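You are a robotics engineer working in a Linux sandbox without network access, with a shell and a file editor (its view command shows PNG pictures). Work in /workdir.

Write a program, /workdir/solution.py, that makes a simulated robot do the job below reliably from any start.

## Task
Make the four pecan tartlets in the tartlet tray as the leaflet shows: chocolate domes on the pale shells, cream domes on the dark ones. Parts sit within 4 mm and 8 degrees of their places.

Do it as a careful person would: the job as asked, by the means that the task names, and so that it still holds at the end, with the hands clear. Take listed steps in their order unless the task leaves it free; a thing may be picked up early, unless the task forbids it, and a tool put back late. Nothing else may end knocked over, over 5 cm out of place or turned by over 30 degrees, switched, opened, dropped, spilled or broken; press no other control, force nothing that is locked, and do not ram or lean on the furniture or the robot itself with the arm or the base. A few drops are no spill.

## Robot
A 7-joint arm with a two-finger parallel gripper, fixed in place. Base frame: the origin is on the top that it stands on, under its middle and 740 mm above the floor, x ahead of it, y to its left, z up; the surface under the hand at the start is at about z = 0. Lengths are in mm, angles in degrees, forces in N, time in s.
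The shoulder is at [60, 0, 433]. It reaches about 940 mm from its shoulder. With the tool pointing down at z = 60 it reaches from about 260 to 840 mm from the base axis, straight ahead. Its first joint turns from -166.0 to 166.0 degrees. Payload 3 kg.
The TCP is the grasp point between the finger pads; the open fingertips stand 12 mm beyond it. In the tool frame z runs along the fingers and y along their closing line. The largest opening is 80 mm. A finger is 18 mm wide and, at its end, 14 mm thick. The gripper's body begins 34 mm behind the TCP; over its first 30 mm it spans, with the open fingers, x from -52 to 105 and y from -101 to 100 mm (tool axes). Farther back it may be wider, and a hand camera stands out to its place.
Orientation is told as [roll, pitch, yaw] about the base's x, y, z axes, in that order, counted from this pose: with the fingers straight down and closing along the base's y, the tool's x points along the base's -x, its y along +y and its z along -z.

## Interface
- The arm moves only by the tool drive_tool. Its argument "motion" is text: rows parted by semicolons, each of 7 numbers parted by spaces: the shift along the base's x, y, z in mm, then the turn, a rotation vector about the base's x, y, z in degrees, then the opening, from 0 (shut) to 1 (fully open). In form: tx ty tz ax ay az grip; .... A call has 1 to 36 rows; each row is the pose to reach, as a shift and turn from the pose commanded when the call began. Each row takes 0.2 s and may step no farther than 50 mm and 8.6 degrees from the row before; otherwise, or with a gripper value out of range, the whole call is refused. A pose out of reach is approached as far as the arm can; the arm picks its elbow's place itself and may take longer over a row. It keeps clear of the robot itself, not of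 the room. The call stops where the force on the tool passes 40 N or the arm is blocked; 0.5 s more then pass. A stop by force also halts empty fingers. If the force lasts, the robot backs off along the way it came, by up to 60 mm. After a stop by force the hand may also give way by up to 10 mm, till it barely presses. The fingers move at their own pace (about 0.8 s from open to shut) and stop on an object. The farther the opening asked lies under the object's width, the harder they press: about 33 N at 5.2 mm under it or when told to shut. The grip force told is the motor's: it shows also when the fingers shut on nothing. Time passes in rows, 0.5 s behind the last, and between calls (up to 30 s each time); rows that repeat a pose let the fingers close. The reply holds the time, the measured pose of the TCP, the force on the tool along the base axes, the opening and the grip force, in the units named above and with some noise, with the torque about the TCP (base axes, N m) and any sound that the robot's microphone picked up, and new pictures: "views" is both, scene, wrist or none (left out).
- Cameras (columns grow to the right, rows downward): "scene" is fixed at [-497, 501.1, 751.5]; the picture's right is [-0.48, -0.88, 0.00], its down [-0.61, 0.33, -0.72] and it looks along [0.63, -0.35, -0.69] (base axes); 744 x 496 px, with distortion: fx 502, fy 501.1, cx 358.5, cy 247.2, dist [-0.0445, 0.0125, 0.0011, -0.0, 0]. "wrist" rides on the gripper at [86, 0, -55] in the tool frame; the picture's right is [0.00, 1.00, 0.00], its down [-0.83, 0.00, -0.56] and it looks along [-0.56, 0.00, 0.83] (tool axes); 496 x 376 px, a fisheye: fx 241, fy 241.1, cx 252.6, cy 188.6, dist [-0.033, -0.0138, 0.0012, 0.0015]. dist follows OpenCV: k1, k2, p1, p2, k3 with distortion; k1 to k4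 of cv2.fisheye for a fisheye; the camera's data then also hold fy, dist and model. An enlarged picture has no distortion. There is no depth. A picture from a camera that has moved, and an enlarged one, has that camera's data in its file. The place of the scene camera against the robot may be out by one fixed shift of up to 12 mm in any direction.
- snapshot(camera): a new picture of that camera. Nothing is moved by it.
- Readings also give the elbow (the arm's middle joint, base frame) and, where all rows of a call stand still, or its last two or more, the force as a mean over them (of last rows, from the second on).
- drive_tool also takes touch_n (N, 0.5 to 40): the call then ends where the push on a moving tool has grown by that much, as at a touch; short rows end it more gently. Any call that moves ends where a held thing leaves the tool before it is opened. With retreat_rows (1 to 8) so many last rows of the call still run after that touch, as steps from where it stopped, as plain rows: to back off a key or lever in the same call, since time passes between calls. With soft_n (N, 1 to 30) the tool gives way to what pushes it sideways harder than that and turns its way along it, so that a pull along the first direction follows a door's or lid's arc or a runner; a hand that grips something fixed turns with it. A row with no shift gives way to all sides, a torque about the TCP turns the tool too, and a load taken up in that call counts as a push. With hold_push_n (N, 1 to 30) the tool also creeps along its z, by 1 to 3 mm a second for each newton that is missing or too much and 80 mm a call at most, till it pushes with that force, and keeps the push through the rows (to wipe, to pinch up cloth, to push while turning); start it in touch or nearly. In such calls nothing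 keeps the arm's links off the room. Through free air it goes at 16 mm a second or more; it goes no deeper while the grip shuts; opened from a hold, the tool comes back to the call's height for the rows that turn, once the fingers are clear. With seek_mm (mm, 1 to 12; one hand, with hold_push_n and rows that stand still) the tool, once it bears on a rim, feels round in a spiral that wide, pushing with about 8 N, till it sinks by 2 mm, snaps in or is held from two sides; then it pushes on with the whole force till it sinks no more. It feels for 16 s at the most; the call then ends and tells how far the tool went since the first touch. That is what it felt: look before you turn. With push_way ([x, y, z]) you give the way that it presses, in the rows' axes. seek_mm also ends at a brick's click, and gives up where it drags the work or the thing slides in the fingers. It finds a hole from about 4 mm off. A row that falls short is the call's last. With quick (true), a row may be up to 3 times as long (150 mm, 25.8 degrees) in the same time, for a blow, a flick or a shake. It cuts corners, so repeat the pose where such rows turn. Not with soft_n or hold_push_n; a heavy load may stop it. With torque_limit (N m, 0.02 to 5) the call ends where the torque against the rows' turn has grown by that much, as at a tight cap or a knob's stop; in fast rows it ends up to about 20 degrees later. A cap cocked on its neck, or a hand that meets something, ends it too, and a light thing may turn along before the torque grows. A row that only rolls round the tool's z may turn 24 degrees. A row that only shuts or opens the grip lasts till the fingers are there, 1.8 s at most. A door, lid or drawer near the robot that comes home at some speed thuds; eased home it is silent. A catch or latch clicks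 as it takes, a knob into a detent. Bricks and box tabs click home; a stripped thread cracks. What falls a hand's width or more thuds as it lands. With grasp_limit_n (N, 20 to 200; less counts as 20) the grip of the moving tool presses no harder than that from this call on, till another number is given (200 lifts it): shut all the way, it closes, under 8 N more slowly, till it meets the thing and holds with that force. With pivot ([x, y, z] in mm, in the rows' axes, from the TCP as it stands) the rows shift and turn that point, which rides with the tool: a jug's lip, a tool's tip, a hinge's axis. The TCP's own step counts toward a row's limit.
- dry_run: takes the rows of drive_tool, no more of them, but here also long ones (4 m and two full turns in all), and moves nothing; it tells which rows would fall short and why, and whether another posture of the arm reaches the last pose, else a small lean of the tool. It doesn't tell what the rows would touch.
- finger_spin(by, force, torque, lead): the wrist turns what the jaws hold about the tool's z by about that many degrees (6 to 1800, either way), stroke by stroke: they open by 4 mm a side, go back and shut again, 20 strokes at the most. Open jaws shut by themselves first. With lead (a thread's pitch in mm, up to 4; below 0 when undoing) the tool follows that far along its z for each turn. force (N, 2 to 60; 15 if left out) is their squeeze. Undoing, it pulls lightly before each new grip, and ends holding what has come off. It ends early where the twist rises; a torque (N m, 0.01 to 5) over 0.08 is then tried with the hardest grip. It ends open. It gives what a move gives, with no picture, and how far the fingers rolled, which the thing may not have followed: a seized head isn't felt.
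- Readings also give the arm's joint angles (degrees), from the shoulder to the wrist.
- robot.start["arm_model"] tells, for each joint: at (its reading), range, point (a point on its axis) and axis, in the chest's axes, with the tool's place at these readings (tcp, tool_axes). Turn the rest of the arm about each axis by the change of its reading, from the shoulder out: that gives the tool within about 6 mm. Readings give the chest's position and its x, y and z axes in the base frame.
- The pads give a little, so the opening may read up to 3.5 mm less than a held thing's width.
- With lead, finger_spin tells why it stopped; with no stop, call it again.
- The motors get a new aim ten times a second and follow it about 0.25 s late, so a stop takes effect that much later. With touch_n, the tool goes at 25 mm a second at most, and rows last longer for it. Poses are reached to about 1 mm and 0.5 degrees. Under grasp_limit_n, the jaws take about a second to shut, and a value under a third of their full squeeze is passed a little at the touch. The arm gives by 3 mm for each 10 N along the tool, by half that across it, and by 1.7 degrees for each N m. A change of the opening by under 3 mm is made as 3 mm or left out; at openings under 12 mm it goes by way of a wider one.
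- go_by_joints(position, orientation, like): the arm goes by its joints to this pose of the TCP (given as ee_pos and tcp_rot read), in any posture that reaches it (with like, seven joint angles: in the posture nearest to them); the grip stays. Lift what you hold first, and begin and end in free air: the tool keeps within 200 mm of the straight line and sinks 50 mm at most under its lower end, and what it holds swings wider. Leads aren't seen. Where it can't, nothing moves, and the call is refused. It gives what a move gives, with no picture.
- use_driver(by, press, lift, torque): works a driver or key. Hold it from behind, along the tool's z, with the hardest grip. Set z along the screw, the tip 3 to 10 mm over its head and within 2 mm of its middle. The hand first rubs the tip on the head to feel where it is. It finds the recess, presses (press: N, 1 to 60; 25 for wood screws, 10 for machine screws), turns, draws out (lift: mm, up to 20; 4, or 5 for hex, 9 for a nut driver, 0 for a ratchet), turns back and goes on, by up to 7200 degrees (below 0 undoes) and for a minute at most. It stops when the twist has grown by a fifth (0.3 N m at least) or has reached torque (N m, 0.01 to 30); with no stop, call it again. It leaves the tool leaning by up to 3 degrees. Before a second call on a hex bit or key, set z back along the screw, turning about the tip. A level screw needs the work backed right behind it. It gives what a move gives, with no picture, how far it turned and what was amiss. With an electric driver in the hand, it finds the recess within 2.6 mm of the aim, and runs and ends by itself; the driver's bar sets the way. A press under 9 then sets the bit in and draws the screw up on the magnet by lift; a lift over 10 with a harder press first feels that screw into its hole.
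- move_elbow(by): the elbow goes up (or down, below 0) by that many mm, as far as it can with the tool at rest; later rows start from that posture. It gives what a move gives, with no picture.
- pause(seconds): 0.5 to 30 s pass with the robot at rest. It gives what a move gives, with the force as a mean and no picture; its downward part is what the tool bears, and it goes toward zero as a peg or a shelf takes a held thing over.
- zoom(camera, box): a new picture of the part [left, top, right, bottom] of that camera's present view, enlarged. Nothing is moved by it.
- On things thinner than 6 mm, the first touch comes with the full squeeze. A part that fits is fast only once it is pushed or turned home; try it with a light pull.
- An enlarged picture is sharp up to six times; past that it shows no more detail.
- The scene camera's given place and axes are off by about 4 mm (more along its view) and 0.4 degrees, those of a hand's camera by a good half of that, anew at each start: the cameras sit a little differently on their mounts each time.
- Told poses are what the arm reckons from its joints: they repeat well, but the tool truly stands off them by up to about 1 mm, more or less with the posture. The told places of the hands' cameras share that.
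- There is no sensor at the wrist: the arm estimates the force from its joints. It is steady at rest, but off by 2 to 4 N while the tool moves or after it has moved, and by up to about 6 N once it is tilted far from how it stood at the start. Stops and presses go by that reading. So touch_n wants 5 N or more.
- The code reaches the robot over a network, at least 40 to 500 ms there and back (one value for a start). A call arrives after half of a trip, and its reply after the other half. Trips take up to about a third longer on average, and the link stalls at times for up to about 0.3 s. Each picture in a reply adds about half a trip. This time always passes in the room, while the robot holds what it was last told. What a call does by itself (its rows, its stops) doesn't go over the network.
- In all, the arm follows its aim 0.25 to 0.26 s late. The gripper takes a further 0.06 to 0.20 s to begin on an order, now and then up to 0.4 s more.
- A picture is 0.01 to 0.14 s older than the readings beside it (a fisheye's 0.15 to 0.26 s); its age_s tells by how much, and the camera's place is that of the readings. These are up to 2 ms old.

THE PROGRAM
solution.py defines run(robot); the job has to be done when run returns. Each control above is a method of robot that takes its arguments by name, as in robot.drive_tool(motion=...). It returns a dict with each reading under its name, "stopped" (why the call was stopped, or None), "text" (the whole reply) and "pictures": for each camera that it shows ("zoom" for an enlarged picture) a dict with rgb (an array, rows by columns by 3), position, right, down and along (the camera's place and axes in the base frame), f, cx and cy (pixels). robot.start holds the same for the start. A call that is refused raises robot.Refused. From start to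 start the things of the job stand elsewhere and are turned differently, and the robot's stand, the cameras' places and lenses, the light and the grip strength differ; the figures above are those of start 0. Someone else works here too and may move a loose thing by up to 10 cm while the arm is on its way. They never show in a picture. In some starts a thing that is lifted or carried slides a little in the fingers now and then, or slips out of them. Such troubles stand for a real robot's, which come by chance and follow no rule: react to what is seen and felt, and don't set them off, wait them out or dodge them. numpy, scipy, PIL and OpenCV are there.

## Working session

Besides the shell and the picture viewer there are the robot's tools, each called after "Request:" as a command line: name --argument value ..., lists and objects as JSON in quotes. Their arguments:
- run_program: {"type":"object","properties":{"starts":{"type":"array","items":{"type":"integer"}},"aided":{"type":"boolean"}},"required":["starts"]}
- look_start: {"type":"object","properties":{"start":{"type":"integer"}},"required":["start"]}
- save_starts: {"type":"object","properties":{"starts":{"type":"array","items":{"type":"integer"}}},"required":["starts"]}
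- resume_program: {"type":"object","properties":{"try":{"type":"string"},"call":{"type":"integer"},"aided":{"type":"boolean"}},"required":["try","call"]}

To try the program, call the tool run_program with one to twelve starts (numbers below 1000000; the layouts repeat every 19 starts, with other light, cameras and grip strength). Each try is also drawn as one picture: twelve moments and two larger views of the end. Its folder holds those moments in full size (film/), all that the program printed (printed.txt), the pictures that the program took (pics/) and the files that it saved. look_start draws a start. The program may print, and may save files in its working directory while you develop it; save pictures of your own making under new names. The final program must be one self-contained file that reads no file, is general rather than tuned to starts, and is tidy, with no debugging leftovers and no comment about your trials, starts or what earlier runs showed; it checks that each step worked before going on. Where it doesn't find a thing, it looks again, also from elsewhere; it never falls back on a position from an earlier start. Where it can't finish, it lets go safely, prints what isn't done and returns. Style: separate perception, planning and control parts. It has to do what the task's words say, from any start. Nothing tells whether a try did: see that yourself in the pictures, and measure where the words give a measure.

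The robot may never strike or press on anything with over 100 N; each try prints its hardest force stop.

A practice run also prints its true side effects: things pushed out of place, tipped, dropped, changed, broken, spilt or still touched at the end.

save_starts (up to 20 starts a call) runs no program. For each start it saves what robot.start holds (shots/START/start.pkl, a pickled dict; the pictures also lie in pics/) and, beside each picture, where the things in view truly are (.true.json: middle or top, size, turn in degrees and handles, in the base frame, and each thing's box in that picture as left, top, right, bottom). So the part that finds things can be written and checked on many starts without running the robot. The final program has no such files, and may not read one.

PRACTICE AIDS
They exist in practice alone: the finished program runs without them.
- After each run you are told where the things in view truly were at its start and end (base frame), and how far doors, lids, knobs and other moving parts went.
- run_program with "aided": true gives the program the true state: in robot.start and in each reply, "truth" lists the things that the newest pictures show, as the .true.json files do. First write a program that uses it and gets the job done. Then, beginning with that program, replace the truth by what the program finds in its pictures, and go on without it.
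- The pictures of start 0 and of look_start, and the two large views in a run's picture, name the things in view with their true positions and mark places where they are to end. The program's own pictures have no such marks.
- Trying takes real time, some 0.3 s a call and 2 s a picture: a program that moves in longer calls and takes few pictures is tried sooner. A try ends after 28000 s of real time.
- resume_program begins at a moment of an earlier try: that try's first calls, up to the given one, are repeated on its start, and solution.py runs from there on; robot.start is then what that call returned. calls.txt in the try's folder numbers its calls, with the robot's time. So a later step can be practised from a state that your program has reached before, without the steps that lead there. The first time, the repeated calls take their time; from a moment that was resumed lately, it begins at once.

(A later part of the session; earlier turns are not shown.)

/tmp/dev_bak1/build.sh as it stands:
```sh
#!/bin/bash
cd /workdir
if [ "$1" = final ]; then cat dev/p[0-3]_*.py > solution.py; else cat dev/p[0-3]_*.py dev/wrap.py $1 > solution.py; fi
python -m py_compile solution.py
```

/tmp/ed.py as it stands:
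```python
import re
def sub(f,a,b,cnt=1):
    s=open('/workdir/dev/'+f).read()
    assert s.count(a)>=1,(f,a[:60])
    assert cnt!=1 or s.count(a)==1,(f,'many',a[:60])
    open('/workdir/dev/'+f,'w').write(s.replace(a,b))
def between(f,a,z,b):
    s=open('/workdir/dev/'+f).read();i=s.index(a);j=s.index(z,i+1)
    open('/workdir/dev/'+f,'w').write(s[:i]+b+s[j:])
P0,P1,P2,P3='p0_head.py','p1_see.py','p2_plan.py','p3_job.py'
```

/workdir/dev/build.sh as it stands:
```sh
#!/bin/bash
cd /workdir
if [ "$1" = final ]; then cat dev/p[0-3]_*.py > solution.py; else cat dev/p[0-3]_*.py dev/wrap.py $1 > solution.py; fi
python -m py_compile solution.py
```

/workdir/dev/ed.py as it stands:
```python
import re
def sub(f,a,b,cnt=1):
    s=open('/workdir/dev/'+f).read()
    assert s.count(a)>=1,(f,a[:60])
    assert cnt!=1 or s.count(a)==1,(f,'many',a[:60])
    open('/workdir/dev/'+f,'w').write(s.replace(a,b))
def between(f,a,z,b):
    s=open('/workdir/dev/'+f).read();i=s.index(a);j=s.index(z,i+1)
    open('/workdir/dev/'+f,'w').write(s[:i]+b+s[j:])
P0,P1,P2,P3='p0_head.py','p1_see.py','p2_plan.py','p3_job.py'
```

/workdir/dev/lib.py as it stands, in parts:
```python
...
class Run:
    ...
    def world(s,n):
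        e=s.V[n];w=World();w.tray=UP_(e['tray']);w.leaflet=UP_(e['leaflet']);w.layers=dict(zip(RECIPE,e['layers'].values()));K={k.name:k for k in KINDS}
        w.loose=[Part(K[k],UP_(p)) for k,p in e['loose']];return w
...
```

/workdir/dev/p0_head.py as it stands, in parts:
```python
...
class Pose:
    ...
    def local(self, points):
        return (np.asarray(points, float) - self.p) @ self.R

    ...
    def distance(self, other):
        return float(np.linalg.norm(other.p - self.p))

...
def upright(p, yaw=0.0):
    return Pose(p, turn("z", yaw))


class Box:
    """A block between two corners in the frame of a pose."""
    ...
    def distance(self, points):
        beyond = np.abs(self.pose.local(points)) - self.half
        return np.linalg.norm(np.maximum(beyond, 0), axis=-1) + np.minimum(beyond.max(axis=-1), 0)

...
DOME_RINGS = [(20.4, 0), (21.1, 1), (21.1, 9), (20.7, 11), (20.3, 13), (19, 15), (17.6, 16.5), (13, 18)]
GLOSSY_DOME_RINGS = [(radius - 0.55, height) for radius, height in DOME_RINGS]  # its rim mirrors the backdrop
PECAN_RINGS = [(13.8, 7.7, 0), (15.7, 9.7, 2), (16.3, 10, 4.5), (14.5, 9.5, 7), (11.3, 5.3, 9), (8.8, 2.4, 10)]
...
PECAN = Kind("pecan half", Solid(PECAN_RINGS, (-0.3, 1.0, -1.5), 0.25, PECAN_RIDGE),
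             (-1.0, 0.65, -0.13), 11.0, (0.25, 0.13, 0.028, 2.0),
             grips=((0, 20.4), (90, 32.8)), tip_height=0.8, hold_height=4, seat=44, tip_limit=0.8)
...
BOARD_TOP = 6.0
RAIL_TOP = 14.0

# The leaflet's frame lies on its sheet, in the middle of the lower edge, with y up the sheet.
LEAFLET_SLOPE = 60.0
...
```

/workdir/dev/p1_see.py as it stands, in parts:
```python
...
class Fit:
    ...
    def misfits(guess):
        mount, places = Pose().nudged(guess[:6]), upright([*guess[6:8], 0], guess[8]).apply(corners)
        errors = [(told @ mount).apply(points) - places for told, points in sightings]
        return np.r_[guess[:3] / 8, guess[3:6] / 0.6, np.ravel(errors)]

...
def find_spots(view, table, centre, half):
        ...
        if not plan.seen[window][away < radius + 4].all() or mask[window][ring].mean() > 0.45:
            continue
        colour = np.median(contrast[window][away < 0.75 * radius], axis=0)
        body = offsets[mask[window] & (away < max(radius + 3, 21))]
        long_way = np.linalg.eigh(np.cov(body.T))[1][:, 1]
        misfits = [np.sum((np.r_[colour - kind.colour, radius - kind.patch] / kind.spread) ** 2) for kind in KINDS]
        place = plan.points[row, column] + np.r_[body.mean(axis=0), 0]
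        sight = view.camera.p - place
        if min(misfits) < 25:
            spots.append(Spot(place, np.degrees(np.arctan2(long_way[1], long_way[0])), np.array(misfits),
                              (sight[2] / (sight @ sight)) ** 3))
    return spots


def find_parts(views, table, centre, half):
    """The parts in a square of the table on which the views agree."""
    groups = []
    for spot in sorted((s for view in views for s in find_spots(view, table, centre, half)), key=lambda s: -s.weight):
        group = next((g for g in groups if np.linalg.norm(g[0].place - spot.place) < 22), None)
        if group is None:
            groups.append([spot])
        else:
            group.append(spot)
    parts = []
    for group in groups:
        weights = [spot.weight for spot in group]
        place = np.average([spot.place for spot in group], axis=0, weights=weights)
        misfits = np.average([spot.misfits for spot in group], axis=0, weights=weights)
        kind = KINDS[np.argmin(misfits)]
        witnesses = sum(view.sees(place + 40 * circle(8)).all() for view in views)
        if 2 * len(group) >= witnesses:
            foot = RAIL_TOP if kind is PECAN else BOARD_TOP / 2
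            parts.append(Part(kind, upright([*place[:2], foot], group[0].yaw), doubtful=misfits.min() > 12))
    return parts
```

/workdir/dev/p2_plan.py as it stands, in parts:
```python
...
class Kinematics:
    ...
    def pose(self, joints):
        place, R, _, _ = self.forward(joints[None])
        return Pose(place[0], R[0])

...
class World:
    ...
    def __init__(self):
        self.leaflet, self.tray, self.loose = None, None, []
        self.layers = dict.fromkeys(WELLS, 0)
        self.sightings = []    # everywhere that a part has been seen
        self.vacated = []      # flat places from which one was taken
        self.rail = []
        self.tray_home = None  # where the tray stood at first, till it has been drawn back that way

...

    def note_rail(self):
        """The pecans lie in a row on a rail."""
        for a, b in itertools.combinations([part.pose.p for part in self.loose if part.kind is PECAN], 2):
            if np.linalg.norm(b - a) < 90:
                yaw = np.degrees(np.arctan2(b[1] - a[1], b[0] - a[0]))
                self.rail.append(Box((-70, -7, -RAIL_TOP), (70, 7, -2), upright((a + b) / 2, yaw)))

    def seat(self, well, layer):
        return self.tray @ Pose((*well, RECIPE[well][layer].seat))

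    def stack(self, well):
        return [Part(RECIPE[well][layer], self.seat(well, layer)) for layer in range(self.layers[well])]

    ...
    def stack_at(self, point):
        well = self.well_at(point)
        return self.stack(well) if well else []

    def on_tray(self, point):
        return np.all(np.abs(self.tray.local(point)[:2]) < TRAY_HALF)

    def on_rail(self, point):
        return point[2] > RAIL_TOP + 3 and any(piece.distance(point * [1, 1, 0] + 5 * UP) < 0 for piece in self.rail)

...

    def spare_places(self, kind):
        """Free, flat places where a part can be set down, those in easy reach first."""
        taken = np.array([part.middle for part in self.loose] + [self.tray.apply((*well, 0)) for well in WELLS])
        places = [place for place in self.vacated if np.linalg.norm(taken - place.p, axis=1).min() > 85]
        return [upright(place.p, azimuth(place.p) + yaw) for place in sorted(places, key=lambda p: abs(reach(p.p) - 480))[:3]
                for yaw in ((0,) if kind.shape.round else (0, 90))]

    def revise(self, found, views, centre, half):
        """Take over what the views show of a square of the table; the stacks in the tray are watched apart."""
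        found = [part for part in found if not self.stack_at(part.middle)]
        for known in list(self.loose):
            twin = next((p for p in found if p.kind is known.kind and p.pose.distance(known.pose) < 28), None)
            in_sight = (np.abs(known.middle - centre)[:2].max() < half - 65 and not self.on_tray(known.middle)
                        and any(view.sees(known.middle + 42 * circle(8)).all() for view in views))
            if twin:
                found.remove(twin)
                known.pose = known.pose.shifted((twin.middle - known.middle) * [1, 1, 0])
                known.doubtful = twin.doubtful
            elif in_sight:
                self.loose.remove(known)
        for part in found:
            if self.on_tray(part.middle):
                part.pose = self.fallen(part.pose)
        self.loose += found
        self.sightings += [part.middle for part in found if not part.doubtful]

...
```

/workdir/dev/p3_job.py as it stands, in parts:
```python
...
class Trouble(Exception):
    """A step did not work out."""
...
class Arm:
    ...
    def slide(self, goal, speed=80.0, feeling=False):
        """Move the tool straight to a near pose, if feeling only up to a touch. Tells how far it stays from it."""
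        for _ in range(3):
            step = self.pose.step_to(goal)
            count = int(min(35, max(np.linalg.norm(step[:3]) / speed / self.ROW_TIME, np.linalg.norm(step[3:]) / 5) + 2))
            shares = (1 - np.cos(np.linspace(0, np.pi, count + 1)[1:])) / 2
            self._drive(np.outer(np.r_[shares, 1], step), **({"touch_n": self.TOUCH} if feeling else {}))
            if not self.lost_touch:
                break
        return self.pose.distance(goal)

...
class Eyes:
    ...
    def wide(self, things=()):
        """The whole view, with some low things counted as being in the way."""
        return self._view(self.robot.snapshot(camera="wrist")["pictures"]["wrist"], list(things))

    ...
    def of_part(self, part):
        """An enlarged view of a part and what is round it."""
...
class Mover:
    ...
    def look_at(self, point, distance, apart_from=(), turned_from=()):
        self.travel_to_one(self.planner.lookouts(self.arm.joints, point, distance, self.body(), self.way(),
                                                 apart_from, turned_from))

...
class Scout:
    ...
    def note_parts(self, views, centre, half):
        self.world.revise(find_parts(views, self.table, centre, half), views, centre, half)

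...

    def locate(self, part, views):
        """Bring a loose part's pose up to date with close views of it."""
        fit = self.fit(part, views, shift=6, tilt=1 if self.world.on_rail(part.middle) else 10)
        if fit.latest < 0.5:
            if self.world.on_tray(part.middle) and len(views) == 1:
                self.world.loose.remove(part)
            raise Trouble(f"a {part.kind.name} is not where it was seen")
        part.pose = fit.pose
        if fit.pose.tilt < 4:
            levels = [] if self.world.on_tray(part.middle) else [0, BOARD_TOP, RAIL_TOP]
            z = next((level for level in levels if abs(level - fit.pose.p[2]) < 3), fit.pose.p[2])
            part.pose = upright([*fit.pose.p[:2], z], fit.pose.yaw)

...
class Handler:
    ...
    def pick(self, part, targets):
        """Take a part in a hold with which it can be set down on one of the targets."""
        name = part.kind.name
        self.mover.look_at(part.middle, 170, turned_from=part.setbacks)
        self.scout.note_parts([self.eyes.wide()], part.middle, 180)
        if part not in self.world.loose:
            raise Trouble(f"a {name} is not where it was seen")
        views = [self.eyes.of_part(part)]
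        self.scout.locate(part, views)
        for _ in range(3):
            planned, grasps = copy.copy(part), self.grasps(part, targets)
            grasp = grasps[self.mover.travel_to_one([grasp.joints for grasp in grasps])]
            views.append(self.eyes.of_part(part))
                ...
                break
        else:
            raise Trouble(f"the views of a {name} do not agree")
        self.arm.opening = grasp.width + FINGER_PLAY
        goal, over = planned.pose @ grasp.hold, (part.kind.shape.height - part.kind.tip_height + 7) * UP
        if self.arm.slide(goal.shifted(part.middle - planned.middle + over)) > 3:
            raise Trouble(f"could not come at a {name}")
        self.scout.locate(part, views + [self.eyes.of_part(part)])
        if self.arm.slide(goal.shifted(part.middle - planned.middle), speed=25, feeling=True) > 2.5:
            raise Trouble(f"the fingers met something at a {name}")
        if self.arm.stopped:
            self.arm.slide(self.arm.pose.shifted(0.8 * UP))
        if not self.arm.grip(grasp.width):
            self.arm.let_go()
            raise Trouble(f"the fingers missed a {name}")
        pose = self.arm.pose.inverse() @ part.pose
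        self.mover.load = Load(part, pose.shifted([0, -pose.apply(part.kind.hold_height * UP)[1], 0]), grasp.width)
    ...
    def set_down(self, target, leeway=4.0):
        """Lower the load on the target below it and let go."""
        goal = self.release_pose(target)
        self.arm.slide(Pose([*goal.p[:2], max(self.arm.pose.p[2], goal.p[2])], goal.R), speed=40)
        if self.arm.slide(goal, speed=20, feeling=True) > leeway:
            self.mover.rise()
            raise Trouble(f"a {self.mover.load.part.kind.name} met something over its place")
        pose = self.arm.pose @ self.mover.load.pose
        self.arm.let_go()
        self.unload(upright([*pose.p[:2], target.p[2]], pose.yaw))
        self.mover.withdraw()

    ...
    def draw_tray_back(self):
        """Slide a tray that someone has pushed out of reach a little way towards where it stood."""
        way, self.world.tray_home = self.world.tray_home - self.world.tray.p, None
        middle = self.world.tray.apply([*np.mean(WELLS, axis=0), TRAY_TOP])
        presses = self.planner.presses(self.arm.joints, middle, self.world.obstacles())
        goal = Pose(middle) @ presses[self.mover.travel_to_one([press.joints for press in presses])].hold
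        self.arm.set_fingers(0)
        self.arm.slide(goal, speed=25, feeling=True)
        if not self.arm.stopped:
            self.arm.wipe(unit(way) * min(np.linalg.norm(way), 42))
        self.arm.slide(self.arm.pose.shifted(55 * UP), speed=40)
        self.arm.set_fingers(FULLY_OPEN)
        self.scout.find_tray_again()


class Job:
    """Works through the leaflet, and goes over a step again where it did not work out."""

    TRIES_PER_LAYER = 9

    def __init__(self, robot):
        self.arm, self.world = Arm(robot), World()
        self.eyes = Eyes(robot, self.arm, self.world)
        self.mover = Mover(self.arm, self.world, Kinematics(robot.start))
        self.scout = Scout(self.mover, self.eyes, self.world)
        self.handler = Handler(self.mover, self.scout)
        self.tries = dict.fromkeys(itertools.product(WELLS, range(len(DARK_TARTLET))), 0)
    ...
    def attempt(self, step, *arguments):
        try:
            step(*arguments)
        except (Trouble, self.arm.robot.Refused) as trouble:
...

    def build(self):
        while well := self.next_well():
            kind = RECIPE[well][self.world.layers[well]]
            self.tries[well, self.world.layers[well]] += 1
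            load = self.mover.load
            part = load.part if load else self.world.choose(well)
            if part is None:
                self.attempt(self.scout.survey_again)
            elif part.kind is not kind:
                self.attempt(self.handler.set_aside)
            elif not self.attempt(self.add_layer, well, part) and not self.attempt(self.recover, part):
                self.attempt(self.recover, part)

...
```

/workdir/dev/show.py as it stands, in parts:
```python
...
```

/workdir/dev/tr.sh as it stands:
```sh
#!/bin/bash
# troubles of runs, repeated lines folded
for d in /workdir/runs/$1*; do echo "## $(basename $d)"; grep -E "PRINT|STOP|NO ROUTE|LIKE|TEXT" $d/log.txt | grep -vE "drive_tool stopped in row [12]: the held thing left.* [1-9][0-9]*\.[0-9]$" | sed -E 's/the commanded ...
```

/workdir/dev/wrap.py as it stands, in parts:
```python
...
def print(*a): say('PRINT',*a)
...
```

View /tmp/a.png

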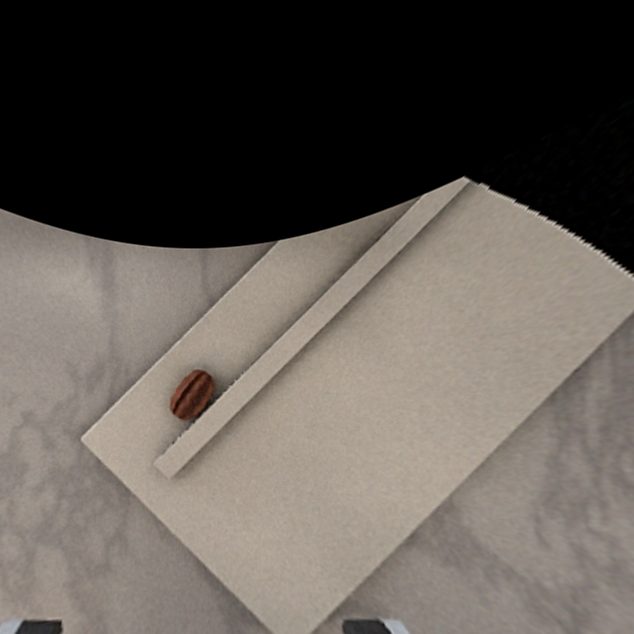

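```bash
cd /workdir/dev; python - <<'E'
from ed import *
sub(P0,"radius - 0.55","radius - 0.4")
sub(P0,'''RAIL_TOP = 14.0
''','''RAIL_TOP = 14.0
RAIL_LENGTH = 300.0  # it bears the pecans, evenly spaced
''')
sub(P1,"if min(misfits) < 25:","if min(misfits) < 18:")
sub(P1,"doubtful=misfits.min() > 12","doubtful=misfits.min() > 9")
between(P2,'''    def note_rail(self):''','''    def seat(self''','''    def note_rail(self):
        """The pecans lie in a row on a rail. Where some are missing, it may go on at either end."""
        places = np.array([part.pose.p for part in self.loose if part.kind is PECAN])
        lines = [upright((a + b) / 2, np.degrees(np.arctan2(*(b - a)[1::-1]))) for a, b in itertools.combinations(places, 2)]
        rows = [(line, line.local(places)[np.abs(line.local(places)[:, 1]) < 6, 0]) for line in lines]
        rows = [(line, along) for line, along in rows if np.ptp(along) < RAIL_LENGTH - 50]
        if rows:
            line, along = max(rows, key=lambda row: (len(row[1]), np.ptp(row[1])))
            end = RAIL_LENGTH * 7 / 8
            self.rail = [Box((along.max() - end, -7, -RAIL_TOP), (along.min() + end, 7, -2), line)]

''')
sub(P2,'''        self.rail = []
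''','''        self.duds = []         # what was taken for a part, but was not there on a closer look
        self.rail = []
''')
sub(P2,'''        found = [part for part in found if not self.stack_at(part.middle)]
''','''        def failures(part):
            return sum(dud.kind is part.kind and dud.pose.distance(part.pose) < 25 for dud in self.duds)

        found = [replace(part, doubtful=part.doubtful or failures(part) > 0) for part in found
                 if not self.stack_at(part.middle) and failures(part) + part.doubtful < 3]
''')
sub(P2,'''    def spare_places(self''','''    def disbelieve(self, part):
        self.loose = [other for other in self.loose if other is not part]
        self.duds.append(copy.copy(part))

    def spare_places(self''')
sub(P3,'''    def locate(self, part, views):
        """Bring a loose part's pose up to date with close views of it."""
        fit = self.fit(part, views, shift=6, tilt=1 if self.world.on_rail(part.middle) else 10)
        if fit.latest < 0.5:
            if self.world.on_tray(part.middle) and len(views) == 1:
                self.world.loose.remove(part)
            raise Trouble(f"a {part.kind.name} is not where it was seen")
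''','''    def confirm(self, part):
        """Look at a loose part and what lies round it before going for it, and give the close view."""
        self.mover.look_at(part.middle, 170, turned_from=part.setbacks)
        self.note_parts([self.eyes.wide()], part.middle, 180)
        view = self.eyes.of_part(part)
        try:
            self.locate(part, [view], 0.5 if part in self.world.loose else 0.85)
        except Trouble:
            self.world.disbelieve(part)
            raise
        self.world.loose = [other for other in self.world.loose if other.pose.distance(part.pose) > 15] + [part]
        return view

    def locate(self, part, views, support=0.5):
        """Bring a loose part's pose up to date with close views of it."""
        tilt = 1 if self.world.on_rail(part.middle) else 3 if self.world.stack_at(part.middle) else 10
        fit = self.fit(part, views, shift=6, tilt=tilt)
        if fit.latest < support:
            raise Trouble(f"a {part.kind.name} is not where it was seen")
''')
between(P3,'''        self.mover.look_at(part.middle, 170, turned_from=part.setbacks)
        self.scout.note_parts(''','''        for _ in range(3):
            planned, grasps''','''        views = [self.scout.confirm(part)]
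''')
sub(P3,"speed=25, feeling=True) > 2.5","speed=10, feeling=True) > 2.5")
sub(P3,"speed=20, feeling=True) > leeway","speed=12, feeling=True) > leeway")
sub(P3,"self.arm.slide(goal, speed=25, feeling=True)\n        if not self.arm.stopped","self.arm.slide(goal, speed=15, feeling=True)\n        if not self.arm.stopped")
sub(P3,'''            if part is None:
                self.attempt(self.scout.survey_again)''','''            if part is None or part.doubtful and not load and self.tries[well, self.world.layers[well]] % 3 == 2:
                self.attempt(self.scout.survey_again)''')
sub(P3,"TRIES_PER_LAYER = 9","TRIES_PER_LAYER = 12")
E
grep -n "def recover" -A12 p3_job.py
```

```text
562:    def recover(self, part):
563-        """Get clear after a step has failed, and find the part again."""
564-        part.setbacks.append(self.arm.pose)
565-        if self.mover.load:
566-            self.handler.watch_load()
567-            return
568-        self.mover.withdraw()
569-        if part not in self.world.loose or not self.world.stack_at(part.middle):
570-            self.scout.search_near(part.middle)
571-
572-    def attempt(self, step, *arguments):
573-        try:
574-            step(*arguments)
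```

```bash
cd /workdir; dev/build.sh; cd dev; python - <<'E'
from lib import *
for d in sorted(glob.glob('/workdir/runs/029_*')):
    R=Run(d);ns=[n for n,e in R.V.items() if 'first_survey' in e['stack']]
    n1=[n for n in R.V if n>ns[-1]][0];W=R.world(n1);W.note_rail();b=W.rail[0]
    print(d[-7:],sum(p.kind is PECAN for p in W.loose),b.pose.p,b.half,[W.on_rail(p.middle) for p in W.loose if p.kind is PECAN])
E
```

```text
start10 4 [ 135.6 -187.8    6. ] [150.6   7.    6. ] [True, True, True, True]
start11 4 [ 216.2 -169.1    6. ] [150.7   7.    6. ] [True, True, True, True]
start12 4 [ 213.  -120.6    6. ] [150.6   7.    6. ] [True, True, True, True]
start13 4 [ 102.3 -200.8    6. ] [150.4   7.    6. ] [True, True, True, True]
start14 4 [ 104.2 -203.6    6. ] [150.2   7.    6. ] [True, True, True, True]
start16 4 [ 198.6 -181.6    6. ] [150.1   7.    6. ] [True, True, True, True]
start17 4 [ 203.4 -165.4    6. ] [150.7   7.    6. ] [True, True, True, True]
start18 4 [ 106.1 -203.7    6. ] [149.3   7.    6. ] [True, True, True, True]
```

Request:
run_program --starts '[16,17,14,20,5,7]' --aided true

```text
start 16: the program ran to its end; ended at 928 s after 733 calls; force stops 0; side effects: none; picture: runs/031_start16/film.png
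truly, at the start (base frame, mm): tartlet tray middle [232.0, 123.0, 8.0], turned -87.0 degrees; plain tartlet shell middle [279.0, 280.0, 16.0], turned 178.0 degrees; pecan filling disc middle [149.0, 546.0, 11.0], turned -17.0 degrees; chocolate dome middle [360.0, -28.0, 12.0], turned 167.0 degrees; pecan half middle [202.0, -69.0, 19.0], turned -88.0 degrees; cocoa tartlet shell middle [215.0, 459.0, 16.0], turned 26.0 degrees; pecan filling disc middle [47.0, 573.0, 8.0], turned -153.0 degrees; bourbon cream dome middle [429.0, 9.0, 9.0], turned 17.0 degrees; pecan half middle [200.0, -144.0, 19.0], turned -96.0 degrees; cocoa tartlet shell middle [108.0, 374.0, 10.0], turned 101.0 degrees; pecan filling disc middle [432.0, 536.0, 8.0], turned 153.0 degrees; bourbon cream dome middle [262.0, -375.0, 12.0], turned 166.0 degrees; pecan half middle [198.0, -218.0, 19.0], turned -88.0 degrees; plain tartlet shell middle [432.0, 657.0, 10.0], turned -102.0 degrees; pecan filling disc middle [429.0, 163.0, 8.0], turned 36.0 degrees; chocolate dome middle [439.0, -178.0, 9.0], turned 118.0 degrees
truly, at the end (base frame, mm): tartlet tray middle [232.0, 123.0, 8.0], turned -87.0 degrees; plain tartlet shell middle [196.0, 166.0, 17.0], turned -120.0 degrees; pecan filling disc middle [200.0, 76.0, 19.0], turned -10.0 degrees; chocolate dome middle [199.0, 166.0, 35.0], turned 171.0 degrees; pecan half middle [195.0, 166.0, 49.0], turned -87.0 degrees; cocoa tartlet shell middle [287.0, 171.0, 17.0], turned -37.0 degrees; pecan filling disc middle [290.0, 80.0, 19.0], turned 40.0 degrees; bourbon cream dome middle [200.0, 76.0, 35.0], turned -116.0 degrees; pecan half middle [199.0, 76.0, 49.0], turned -88.0 degrees; cocoa tartlet shell middle [200.0, 76.0, 17.0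], turned 119.0 degrees; pecan filling disc middle [286.0, 171.0, 19.0], turned 121.0 degrees; bourbon cream dome middle [288.0, 171.0, 35.0], turned -84.0 degrees; pecan half middle [286.0, 171.0, 49.0], turned 95.0 degrees; plain tartlet shell middle [289.0, 80.0, 17.0], turned -59.0 degrees; pecan filling disc middle [197.0, 166.0, 19.0], turned -83.0 degrees; chocolate dome middle [291.0, 81.0, 35.0], turned -84.0 degrees
TRUE 1.4 1.6 0.3 0.5 | 0.5 1.0 1.3 0.5 | 2.4 0.7 3.3 0.5 | 0.5y2 - 0.7y0 1.4y1
calls 733 real 461 cpu 58 layers [4, 4, 4, 4] troubles 2

start 17: the program ran to its end; ended at 1237 s after 753 calls; force stops 0; side effects: none; picture: runs/031_start17/film.png
truly, at the start (base frame, mm): tartlet tray middle [222.0, 132.0, 8.0], turned -93.0 degrees; plain tartlet shell middle [12.0, 403.0, 10.0], turned 37.0 degrees; pecan filling disc middle [242.0, 554.0, 14.0], turned 144.0 degrees; chocolate dome middle [255.0, -17.0, 15.0], turned -44.0 degrees; pecan half middle [196.0, -52.0, 19.0], turned -82.0 degrees; cocoa tartlet shell middle [54.0, 519.0, 10.0], turned -42.0 degrees; pecan filling disc middle [368.0, 420.0, 11.0], turned -133.0 degrees; bourbon cream dome middle [399.0, -91.0, 9.0], turned 122.0 degrees; pecan half middle [201.0, -126.0, 19.0], turned -90.0 degrees; cocoa tartlet shell middle [439.0, 571.0, 10.0], turned 77.0 degrees; pecan filling disc middle [360.0, 692.0, 8.0], turned 166.0 degrees; bourbon cream dome middle [434.0, -208.0, 9.0], turned 43.0 degrees; pecan half middle [206.0, -201.0, 19.0], turned -82.0 degrees; plain tartlet shell middle [258.0, 437.0, 16.0], turned -139.0 degrees; pecan filling disc middle [357.0, 290.0, 13.0], turned -144.0 degrees; pecan half middle [211.0, -275.0, 19.0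], turned -90.0 degrees
truly, at the end (base frame, mm): tartlet tray middle [222.0, 132.0, 8.0], turned -93.0 degrees; plain tartlet shell middle [275.0, 85.0, 17.0], turned -110.0 degrees; pecan filling disc middle [189.0, 180.0, 19.0], turned 80.0 degrees; chocolate dome middle [189.0, 179.0, 35.0], turned -31.0 degrees; pecan half middle [186.0, 88.0, 49.0], turned -93.0 degrees; cocoa tartlet shell middle [187.0, 89.0, 17.0], turned -93.0 degrees; pecan filling disc middle [187.0, 89.0, 19.0], turned 42.0 degrees; bourbon cream dome middle [187.0, 89.0, 35.0], turned 127.0 degrees; pecan half middle [189.0, 179.0, 49.0], turned -93.0 degrees; cocoa tartlet shell middle [281.0, 175.0, 17.0], turned -43.0 degrees; pecan filling disc middle [275.0, 85.0, 19.0], turned -68.0 degrees; bourbon cream dome middle [281.0, 176.0, 35.0], turned -136.0 degrees; pecan half middle [276.0, 84.0, 49.0], turned 88.0 degrees; plain tartlet shell middle [190.0, 179.0, 17.0], turned 171.0 degrees; pecan filling disc middle [279.0, 174.0, 19.0], turned 137.0 degrees; chocolate dome middle [276.0, 86.0, 35.0], turned 161.0 degrees
TRUE 1.2 1.0 0.5 1.3 | 1.3 1.0 1.9 1.3 | 2.1 1.9 1.4 1.3 | - 0.5y1 1.4y0 0.9y0
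calls 753 real 538 cpu 57 layers [4, 4, 4, 4] troubles 4

start 14: the program ran to its end; ended at 1014 s after 850 calls; force stops 0; side effects: none; picture: runs/031_start14/film.png
truly, at the start (base frame, mm): tartlet tray middle [328.0, 3.0, 8.0], turned -141.0 degrees; plain tartlet shell middle [591.0, 395.0, 16.0], turned 143.0 degrees; pecan filling disc middle [646.0, 127.0, 8.0], turned -57.0 degrees; chocolate dome middle [126.0, -389.0, 13.0], turned -110.0 degrees; pecan half middle [182.0, -122.0, 19.0], turned -131.0 degrees; cocoa tartlet shell middle [535.0, -24.0, 10.0], turned 143.0 degrees; pecan filling disc middle [347.0, 351.0, 8.0], turned 113.0 degrees; pecan half middle [129.0, -175.0, 19.0], turned -139.0 degrees; cocoa tartlet shell middle [317.0, 225.0, 13.0], turned -68.0 degrees; pecan filling disc middle [645.0, 320.0, 14.0], turned 74.0 degrees; pecan half middle [76.0, -228.0, 19.0], turned -131.0 degrees; plain tartlet shell middle [552.0, 304.0, 16.0], turned 131.0 degrees; pecan filling disc middle [525.0, 208.0, 14.0], turned 134.0 degrees; chocolate dome middle [341.0, -246.0, 9.0], turned 68.0 degrees; shell board middle [520.0, 253.0, 3.0], turned -138.0 degrees
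truly, at the end (base frame, mm): tartlet tray middle [328.0, 3.0, 8.0], turned -141.0 degrees; plain tartlet shell middle [341.0, 57.0, 17.0], turned 37.0 degrees; pecan filling disc middle [328.0, -70.0, 19.0], turned -98.0 degrees; chocolate dome middle [341.0, 58.0, 35.0], turned 113.0 degrees; pecan half middle [272.0, -1.0, 49.0], turned -141.0 degrees; cocoa tartlet shell middle [270.0, 0.0, 17.0], turned -87.0 degrees; pecan filling disc middle [340.0, 56.0, 19.0], turned 127.0 degrees; bourbon cream dome middle [398.0, -13.0, 35.0], turned 81.0 degrees; pecan half middle [328.0, -70.0, 49.0], turned -141.0 degrees; cocoa tartlet shell middle [398.0, -13.0, 17.0], turned 5.0 degrees; pecan filling disc middle [398.0, -13.0, 19.0], turned 42.0 degrees; bourbon cream dome middle [271.0, 0.0, 35.0], turned 165.0 degrees; pecan half middle [341.0, 57.0, 49.0], turned 39.0 degrees; plain tartlet shell middle [327.0, -70.0, 17.0], turned 82.0 degrees; pecan filling disc middle [271.0, 0.0, 19.0], turned -50.0 degrees; chocolate dome middle [328.0, -70.0, 35.0], turned 163.0 degrees
TRUE 0.8 1.7 0.9 2.0 | 0.8 1.2 2.3 1.3 | 0.8 1.2 0.6 1.3 | - 1.2y0 0.9y0 2.1y0
calls 850 real 527 cpu 73 layers [3, 4, 4, 4] troubles 3

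start 20: the program ran to its end; ended at 788 s after 611 calls; force stops 0; side effects: none; picture: runs/031_start20/film.png
truly, at the start (base frame, mm): tartlet tray middle [328.0, 4.0, 8.0], turned -130.0 degrees; plain tartlet shell middle [641.0, 268.0, 16.0], turned 43.0 degrees; pecan filling disc middle [808.0, 275.0, 8.0], turned -112.0 degrees; chocolate dome middle [77.0, -459.0, 12.0], turned 165.0 degrees; pecan half middle [153.0, -146.0, 19.0], turned -129.0 degrees; cocoa tartlet shell middle [349.0, 249.0, 10.0], turned 0.0 degrees; pecan filling disc middle [416.0, 353.0, 8.0], turned -152.0 degrees; bourbon cream dome middle [279.0, -237.0, 12.0], turned 28.0 degrees; pecan half middle [102.0, -201.0, 19.0], turned -137.0 degrees; cocoa tartlet shell middle [477.0, 115.0, 16.0], turned -104.0 degrees; pecan filling disc middle [579.0, -13.0, 8.0], turned -148.0 degrees; bourbon cream dome middle [216.0, -297.0, 13.0], turned 92.0 degrees; plain tartlet shell middle [536.0, 224.0, 16.0], turned 38.0 degrees; pecan filling disc middle [600.0, 173.0, 14.0], turned 171.0 degrees; chocolate dome middle [95.0, -341.0, 15.0], turned 57.0 degrees; pecan half middle [1.0, -311.0, 19.0], turned -137.0 degrees
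truly, at the end (base frame, mm): tartlet tray middle [328.0, 4.0, 8.0], turned -130.0 degrees; plain tartlet shell middle [341.0, -66.0, 17.0], turned 139.0 degrees; pecan filling disc middle [401.0, 1.0, 19.0], turned 19.0 degrees; chocolate dome middle [341.0, -67.0, 35.0], turned 16.0 degrees; pecan half middle [273.0, -9.0, 49.0], turned -130.0 degrees; cocoa tartlet shell middle [401.0, 1.0, 17.0], turned -107.0 degrees; pecan filling disc middle [342.0, -67.0, 19.0], turned 19.0 degrees; bourbon cream dome middle [273.0, -12.0, 35.0], turned -32.0 degrees; pecan half middle [331.0, 59.0, 49.0], turned -130.0 degrees; cocoa tartlet shell middle [272.0, -8.0, 17.0], turned 2.0 degrees; pecan filling disc middle [272.0, -9.0, 19.0], turned 31.0 degrees; bourbon cream dome middle [400.0, 2.0, 35.0], turned 141.0 degrees; pecan half middle [342.0, -67.0, 49.0], turned -130.0 degrees; plain tartlet shell middle [330.0, 59.0, 17.0], turned 16.0 degrees; pecan filling disc middle [331.0, 60.0, 19.0], turned 147.0 degrees; chocolate dome middle [331.0, 60.0, 35.0], turned 163.0 degrees
TRUE 1.9 1.1 1.6 1.2 | 1.9 0.5 0.3 1.1 | 0.5 1.1 0.3 3.4 | 18.1y0 0.5y0 1.3y0 0.4y0
calls 611 real 401 cpu 47 layers [4, 4, 4, 4] troubles 0

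start 5: the program ran to its end; ended at 784 s after 639 calls; force stops 0; side effects: none; picture: runs/031_start5/film.png
truly, at the start (base frame, mm): tartlet tray middle [239.0, 131.0, 8.0], turned -88.0 degrees; plain tartlet shell middle [465.0, 597.0, 10.0], turned -45.0 degrees; pecan filling disc middle [106.0, 615.0, 12.0], turned 122.0 degrees; chocolate dome middle [231.0, -413.0, 9.0], turned -59.0 degrees; pecan half middle [215.0, -58.0, 19.0], turned -86.0 degrees; cocoa tartlet shell middle [272.0, 314.0, 16.0], turned -108.0 degrees; pecan filling disc middle [240.0, 495.0, 14.0], turned -136.0 degrees; bourbon cream dome middle [322.0, -73.0, 15.0], turned -36.0 degrees; pecan half middle [215.0, -133.0, 19.0], turned -94.0 degrees; pecan filling disc middle [198.0, 622.0, 12.0], turned -7.0 degrees; bourbon cream dome middle [348.0, -144.0, 15.0], turned 85.0 degrees; pecan half middle [215.0, -207.0, 19.0], turned -86.0 degrees; plain tartlet shell middle [259.0, 414.0, 16.0], turned -95.0 degrees; chocolate dome middle [462.0, -216.0, 9.0], turned -76.0 degrees; pecan half middle [215.0, -282.0, 19.0], turned -94.0 degrees; leaflet middle [510.0, 263.0, 133.0], turned -76.0 degrees
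truly, at the end (base frame, mm): tartlet tray middle [239.0, 131.0, 8.0], turned -88.0 degrees; plain tartlet shell middle [296.0, 88.0, 17.0], turned -35.0 degrees; pecan filling disc middle [296.0, 87.0, 19.0], turned -157.0 degrees; chocolate dome middle [296.0, 88.0, 35.0], turned -144.0 degrees; pecan half middle [203.0, 175.0, 49.0], turned -89.0 degrees; cocoa tartlet shell middle [205.0, 85.0, 17.0], turned -50.0 degrees; pecan filling disc middle [206.0, 85.0, 19.0], turned -46.0 degrees; bourbon cream dome middle [205.0, 85.0, 35.0], turned -64.0 degrees; pecan half middle [205.0, 85.0, 49.0], turned -89.0 degrees; cocoa tartlet shell middle [293.0, 177.0, 17.0], turned -47.0 degrees; pecan filling disc middle [294.0, 178.0, 19.0], turned 84.0 degrees; bourbon cream dome middle [293.0, 178.0, 35.0], turned 86.0 degrees; pecan half middle [293.0, 178.0, 49.0], turned 87.0 degrees; plain tartlet shell middle [203.0, 175.0, 17.0], turned -146.0 degrees; pecan filling disc middle [204.0, 175.0, 19.0], turned -155.0 degrees; chocolate dome middle [204.0, 175.0, 35.0], turned 126.0 degrees
TRUE 1.0 0.5 0.5 1.6 | 0.6 1.1 0.6 0.6 | 0.4 0.5 0.6 1.6 | 0.4y5 18.0y0 0.5y1 1.6y1
calls 639 real 402 cpu 48 layers [4, 4, 4, 4] troubles 0

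start 7: the program ran to its end; ended at 781 s after 641 calls; force stops 0; side effects: none; picture: runs/031_start7/film.png
truly, at the start (base frame, mm): tartlet tray middle [274.0, 28.0, 8.0], turned -87.0 degrees; plain tartlet shell middle [447.0, 536.0, 10.0], turned -165.0 degrees; pecan filling disc middle [133.0, 517.0, 11.0], turned 113.0 degrees; chocolate dome middle [117.0, -481.0, 9.0], turned 133.0 degrees; pecan half middle [204.0, -153.0, 19.0], turned -88.0 degrees; cocoa tartlet shell middle [101.0, 290.0, 14.0], turned 89.0 degrees; pecan filling disc middle [385.0, 253.0, 8.0], turned 106.0 degrees; bourbon cream dome middle [522.0, -326.0, 9.0], turned -162.0 degrees; pecan half middle [202.0, -228.0, 19.0], turned -96.0 degrees; cocoa tartlet shell middle [255.0, 314.0, 16.0], turned -176.0 degrees; pecan filling disc middle [363.0, 418.0, 8.0], turned 98.0 degrees; bourbon cream dome middle [433.0, -243.0, 9.0], turned -21.0 degrees; pecan half middle [199.0, -302.0, 19.0], turned -88.0 degrees; plain tartlet shell middle [191.0, 189.0, 16.0], turned 66.0 degrees; pecan filling disc middle [226.0, 461.0, 14.0], turned 132.0 degrees; chocolate dome middle [352.0, -330.0, 13.0], turned -130.0 degrees
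truly, at the end (base frame, mm): tartlet tray middle [274.0, 28.0, 8.0], turned -87.0 degrees; plain tartlet shell middle [332.0, -13.0, 17.0], turned -95.0 degrees; pecan filling disc middle [332.0, -13.0, 19.0], turned -137.0 degrees; chocolate dome middle [334.0, -13.0, 35.0], turned -119.0 degrees; pecan half middle [237.0, 72.0, 49.0], turned -87.0 degrees; cocoa tartlet shell middle [326.0, 76.0, 17.0], turned 53.0 degrees; pecan filling disc middle [239.0, 72.0, 19.0], turned -49.0 degrees; bourbon cream dome middle [328.0, 77.0, 35.0], turned -115.0 degrees; pecan half middle [242.0, -19.0, 49.0], turned -87.0 degrees; cocoa tartlet shell middle [243.0, -19.0, 17.0], turned 17.0 degrees; pecan filling disc middle [244.0, -19.0, 19.0], turned -85.0 degrees; bourbon cream dome middle [243.0, -19.0, 35.0], turned 134.0 degrees; pecan half middle [327.0, 77.0, 49.0], turned 93.0 degrees; plain tartlet shell middle [237.0, 71.0, 17.0], turned 61.0 degrees; pecan filling disc middle [327.0, 76.0, 19.0], turned -142.0 degrees; chocolate dome middle [239.0, 71.0, 35.0], turned 72.0 degrees
TRUE 1.6 1.0 0.7 0.7 | 0.6 1.0 1.6 1.6 | 1.2 2.0 1.3 0.7 | 1.3y0 - 1.1y0 0.5y0
calls 641 real 395 cpu 47 layers [4, 4, 4, 4] troubles 0
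```

```bash
cd /workdir; dev/tr.sh 031 170 14; tail -25 runs/031_start14/log.txt | cut -c1-190
```

```text
## 031_start14
[273] PRINT a filling disc slipped out of the fingers
[626] PRINT a pecan half is not on its seat
[850] PRINT not done at the well (-45, 56): pecan half
## 031_start16
[325] STOP go_by_joints the held thing left the tool; [248.1, 457.1, 63.6] [0.4, -0.5, 1.3] 0.0
[325] LIKE [ 48.  35.  -1. 139. -55.   1. -32.] [54.0, 38.6, 7.4, 131.6, -41.2, 8.0, -11.5]
[331] PRINT a filling disc slipped out of the fingers
[409] PRINT a chocolate dome sits 3.0 mm and 4 degrees off its place
## 031_start17
[211] PRINT a filling disc slipped out of the fingers
[297] PRINT a filling disc is not where it was seen
[554] PRINT a pecan half sits 3.9 mm and 4 degrees off its place
[698] PRINT a pecan half sits 0.9 mm and 39 degrees off its place
## 031_start20
[61] STOP go_by_joints the held thing left the tool; [305.3, 7.5, 63.7] [0.6, -0.3, 1.2] 2.4
[164] LIKE [  1.  30.  -0. 158.   0.  -9.  56.] [-0.5, 30.6, 4.7, 158.0, 17.1, -8.7, 42.0]
## 031_start5

## 031_start7

[589] locate 2 sup 1.00/1.00 at [  23.3 -281.3   14.8] tilt 0.1 d 1.2/0.2 err [ 0.3 -0.3  0.8] T 0 dyaw -0.3 
[591] locate 3 sup 1.00/1.00 at [  23.1 -281.2   14.7] tilt 0.2 d 0.7/0.2 err [ 0.1 -0.2  0.7] T 0 dyaw -0.3 
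[597] GRIP True 19.7>19.7/1.2
[599] watch_load 1 sup 0.83/0.83 at [  23.6 -280.7   40.9] tilt 0.1 d 0.1/0.0 err [-0.3  0.3  0.9] T 0 dyaw 0.7 F1.3
[599] seatings [397.9 -13.5  44. ] 8 [  -5   26   -3  154  -43    6 -183] cost 1.1
[603] watch_load 1 sup 0.83/0.83 at [400.9 -12.2  62. ] tilt 16.7 d 3.2/17.0 F1.3
[603] seatings [397.9 -13.5  44. ] 2 [ -11   26    7  149  -42   24 -181] cost 0.7
[606] watch_load 1 sup 0.86/0.86 at [398.4 -12.4  62.4] tilt 3.9 d 1.9/81.0 F1.1
[606] seatings [397.9 -13.5  44. ] 8 [ -29   27   18  154  -18   11 -131] cost 0.5
[609] watch_load 1 sup 0.75/0.75 at [405.3 -13.3  64.4] tilt 5.0 d 7.3/14.2 F1.3
[610] tray sup 1.00 share 0.17 [327.9   1.9   0.2] -141.2
[618] tray sup 1.00 share 0.45 [327.8   1.8   0.4] -141.1
[619] inspect 1 sup 0.36/0.36 at [390.6 -20.9  43.8] tilt 1.0 d 10.7/4.5 off [10.4  1.1 -0.2] yaw 4.4 pecan half (-45, 56) 
[622] tray sup 1.00 share 0.42 [328.2   2.2   0.3] -141.1
[623] inspect 2 sup 0.35/0.34 at [395.5 -11.4  43.1] tilt 0.4 d 4.0/42.8 off [ 1.1 -3.2 -0.9] yaw 42.8 pecan half (-45, 56) 
[626] PRINT a pecan half is not on its seat
[835] tray sup 1.00 share 0.43 [328.    1.9   0.3] -141.1
[836] inspect 1 sup 0.86/0.86 at [398.3 -12.9  26.9] tilt 0.3 d 0.9/0.3 err [0.3 0.1 0.9] T 0  off [-0.4 -0.4  0.9]  cream dome (-45, 56) 
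[839] tray sup 1.00 share 0.60 [328.    1.7  -0.1] -141.1
[840] inspect 1 sup 0.98/0.98 at [328.8 -70.1  45.2] tilt 1.7 d 1.4/1.7 err [ 0.8 -0.3  1.2] T 0 dyaw 0.0 off [-0.5  0.5  1.2] yaw 0.1 pecan half (45, 56) 
[843] tray sup 1.00 share 0.49 [327.7   2.   -0.2] -141.1
[844] inspect 1 sup 1.00/1.00 at [341.5  57.4  45.4] tilt 2.3 d 1.7/2.3 err [0.3 0.5 1.4] T 0 dyaw 0.0 off [-0.5 -0.7  1.4] yaw 0.1 pecan half (-45, -34) 
[847] tray sup 1.00 share 0.64 [327.8   1.8  -0.4] -141.1
[848] inspect 1 sup 1.00/1.00 at [272.5  -0.9  44.2] tilt 1.6 d 1.6/1.7 err [0.5 0.2 0.2] T 0 dyaw -0.4 off [-0.4  1.3  0.2] yaw -0.3 pecan half (45, -34) 
[850] PRINT not done at the well (-45, 56): pecan half
```

```bash
cd /workdir/dev; S=400 python show.py 031_start14 599 603 606 609 618 619 623 626
```

```text
(no output)
```

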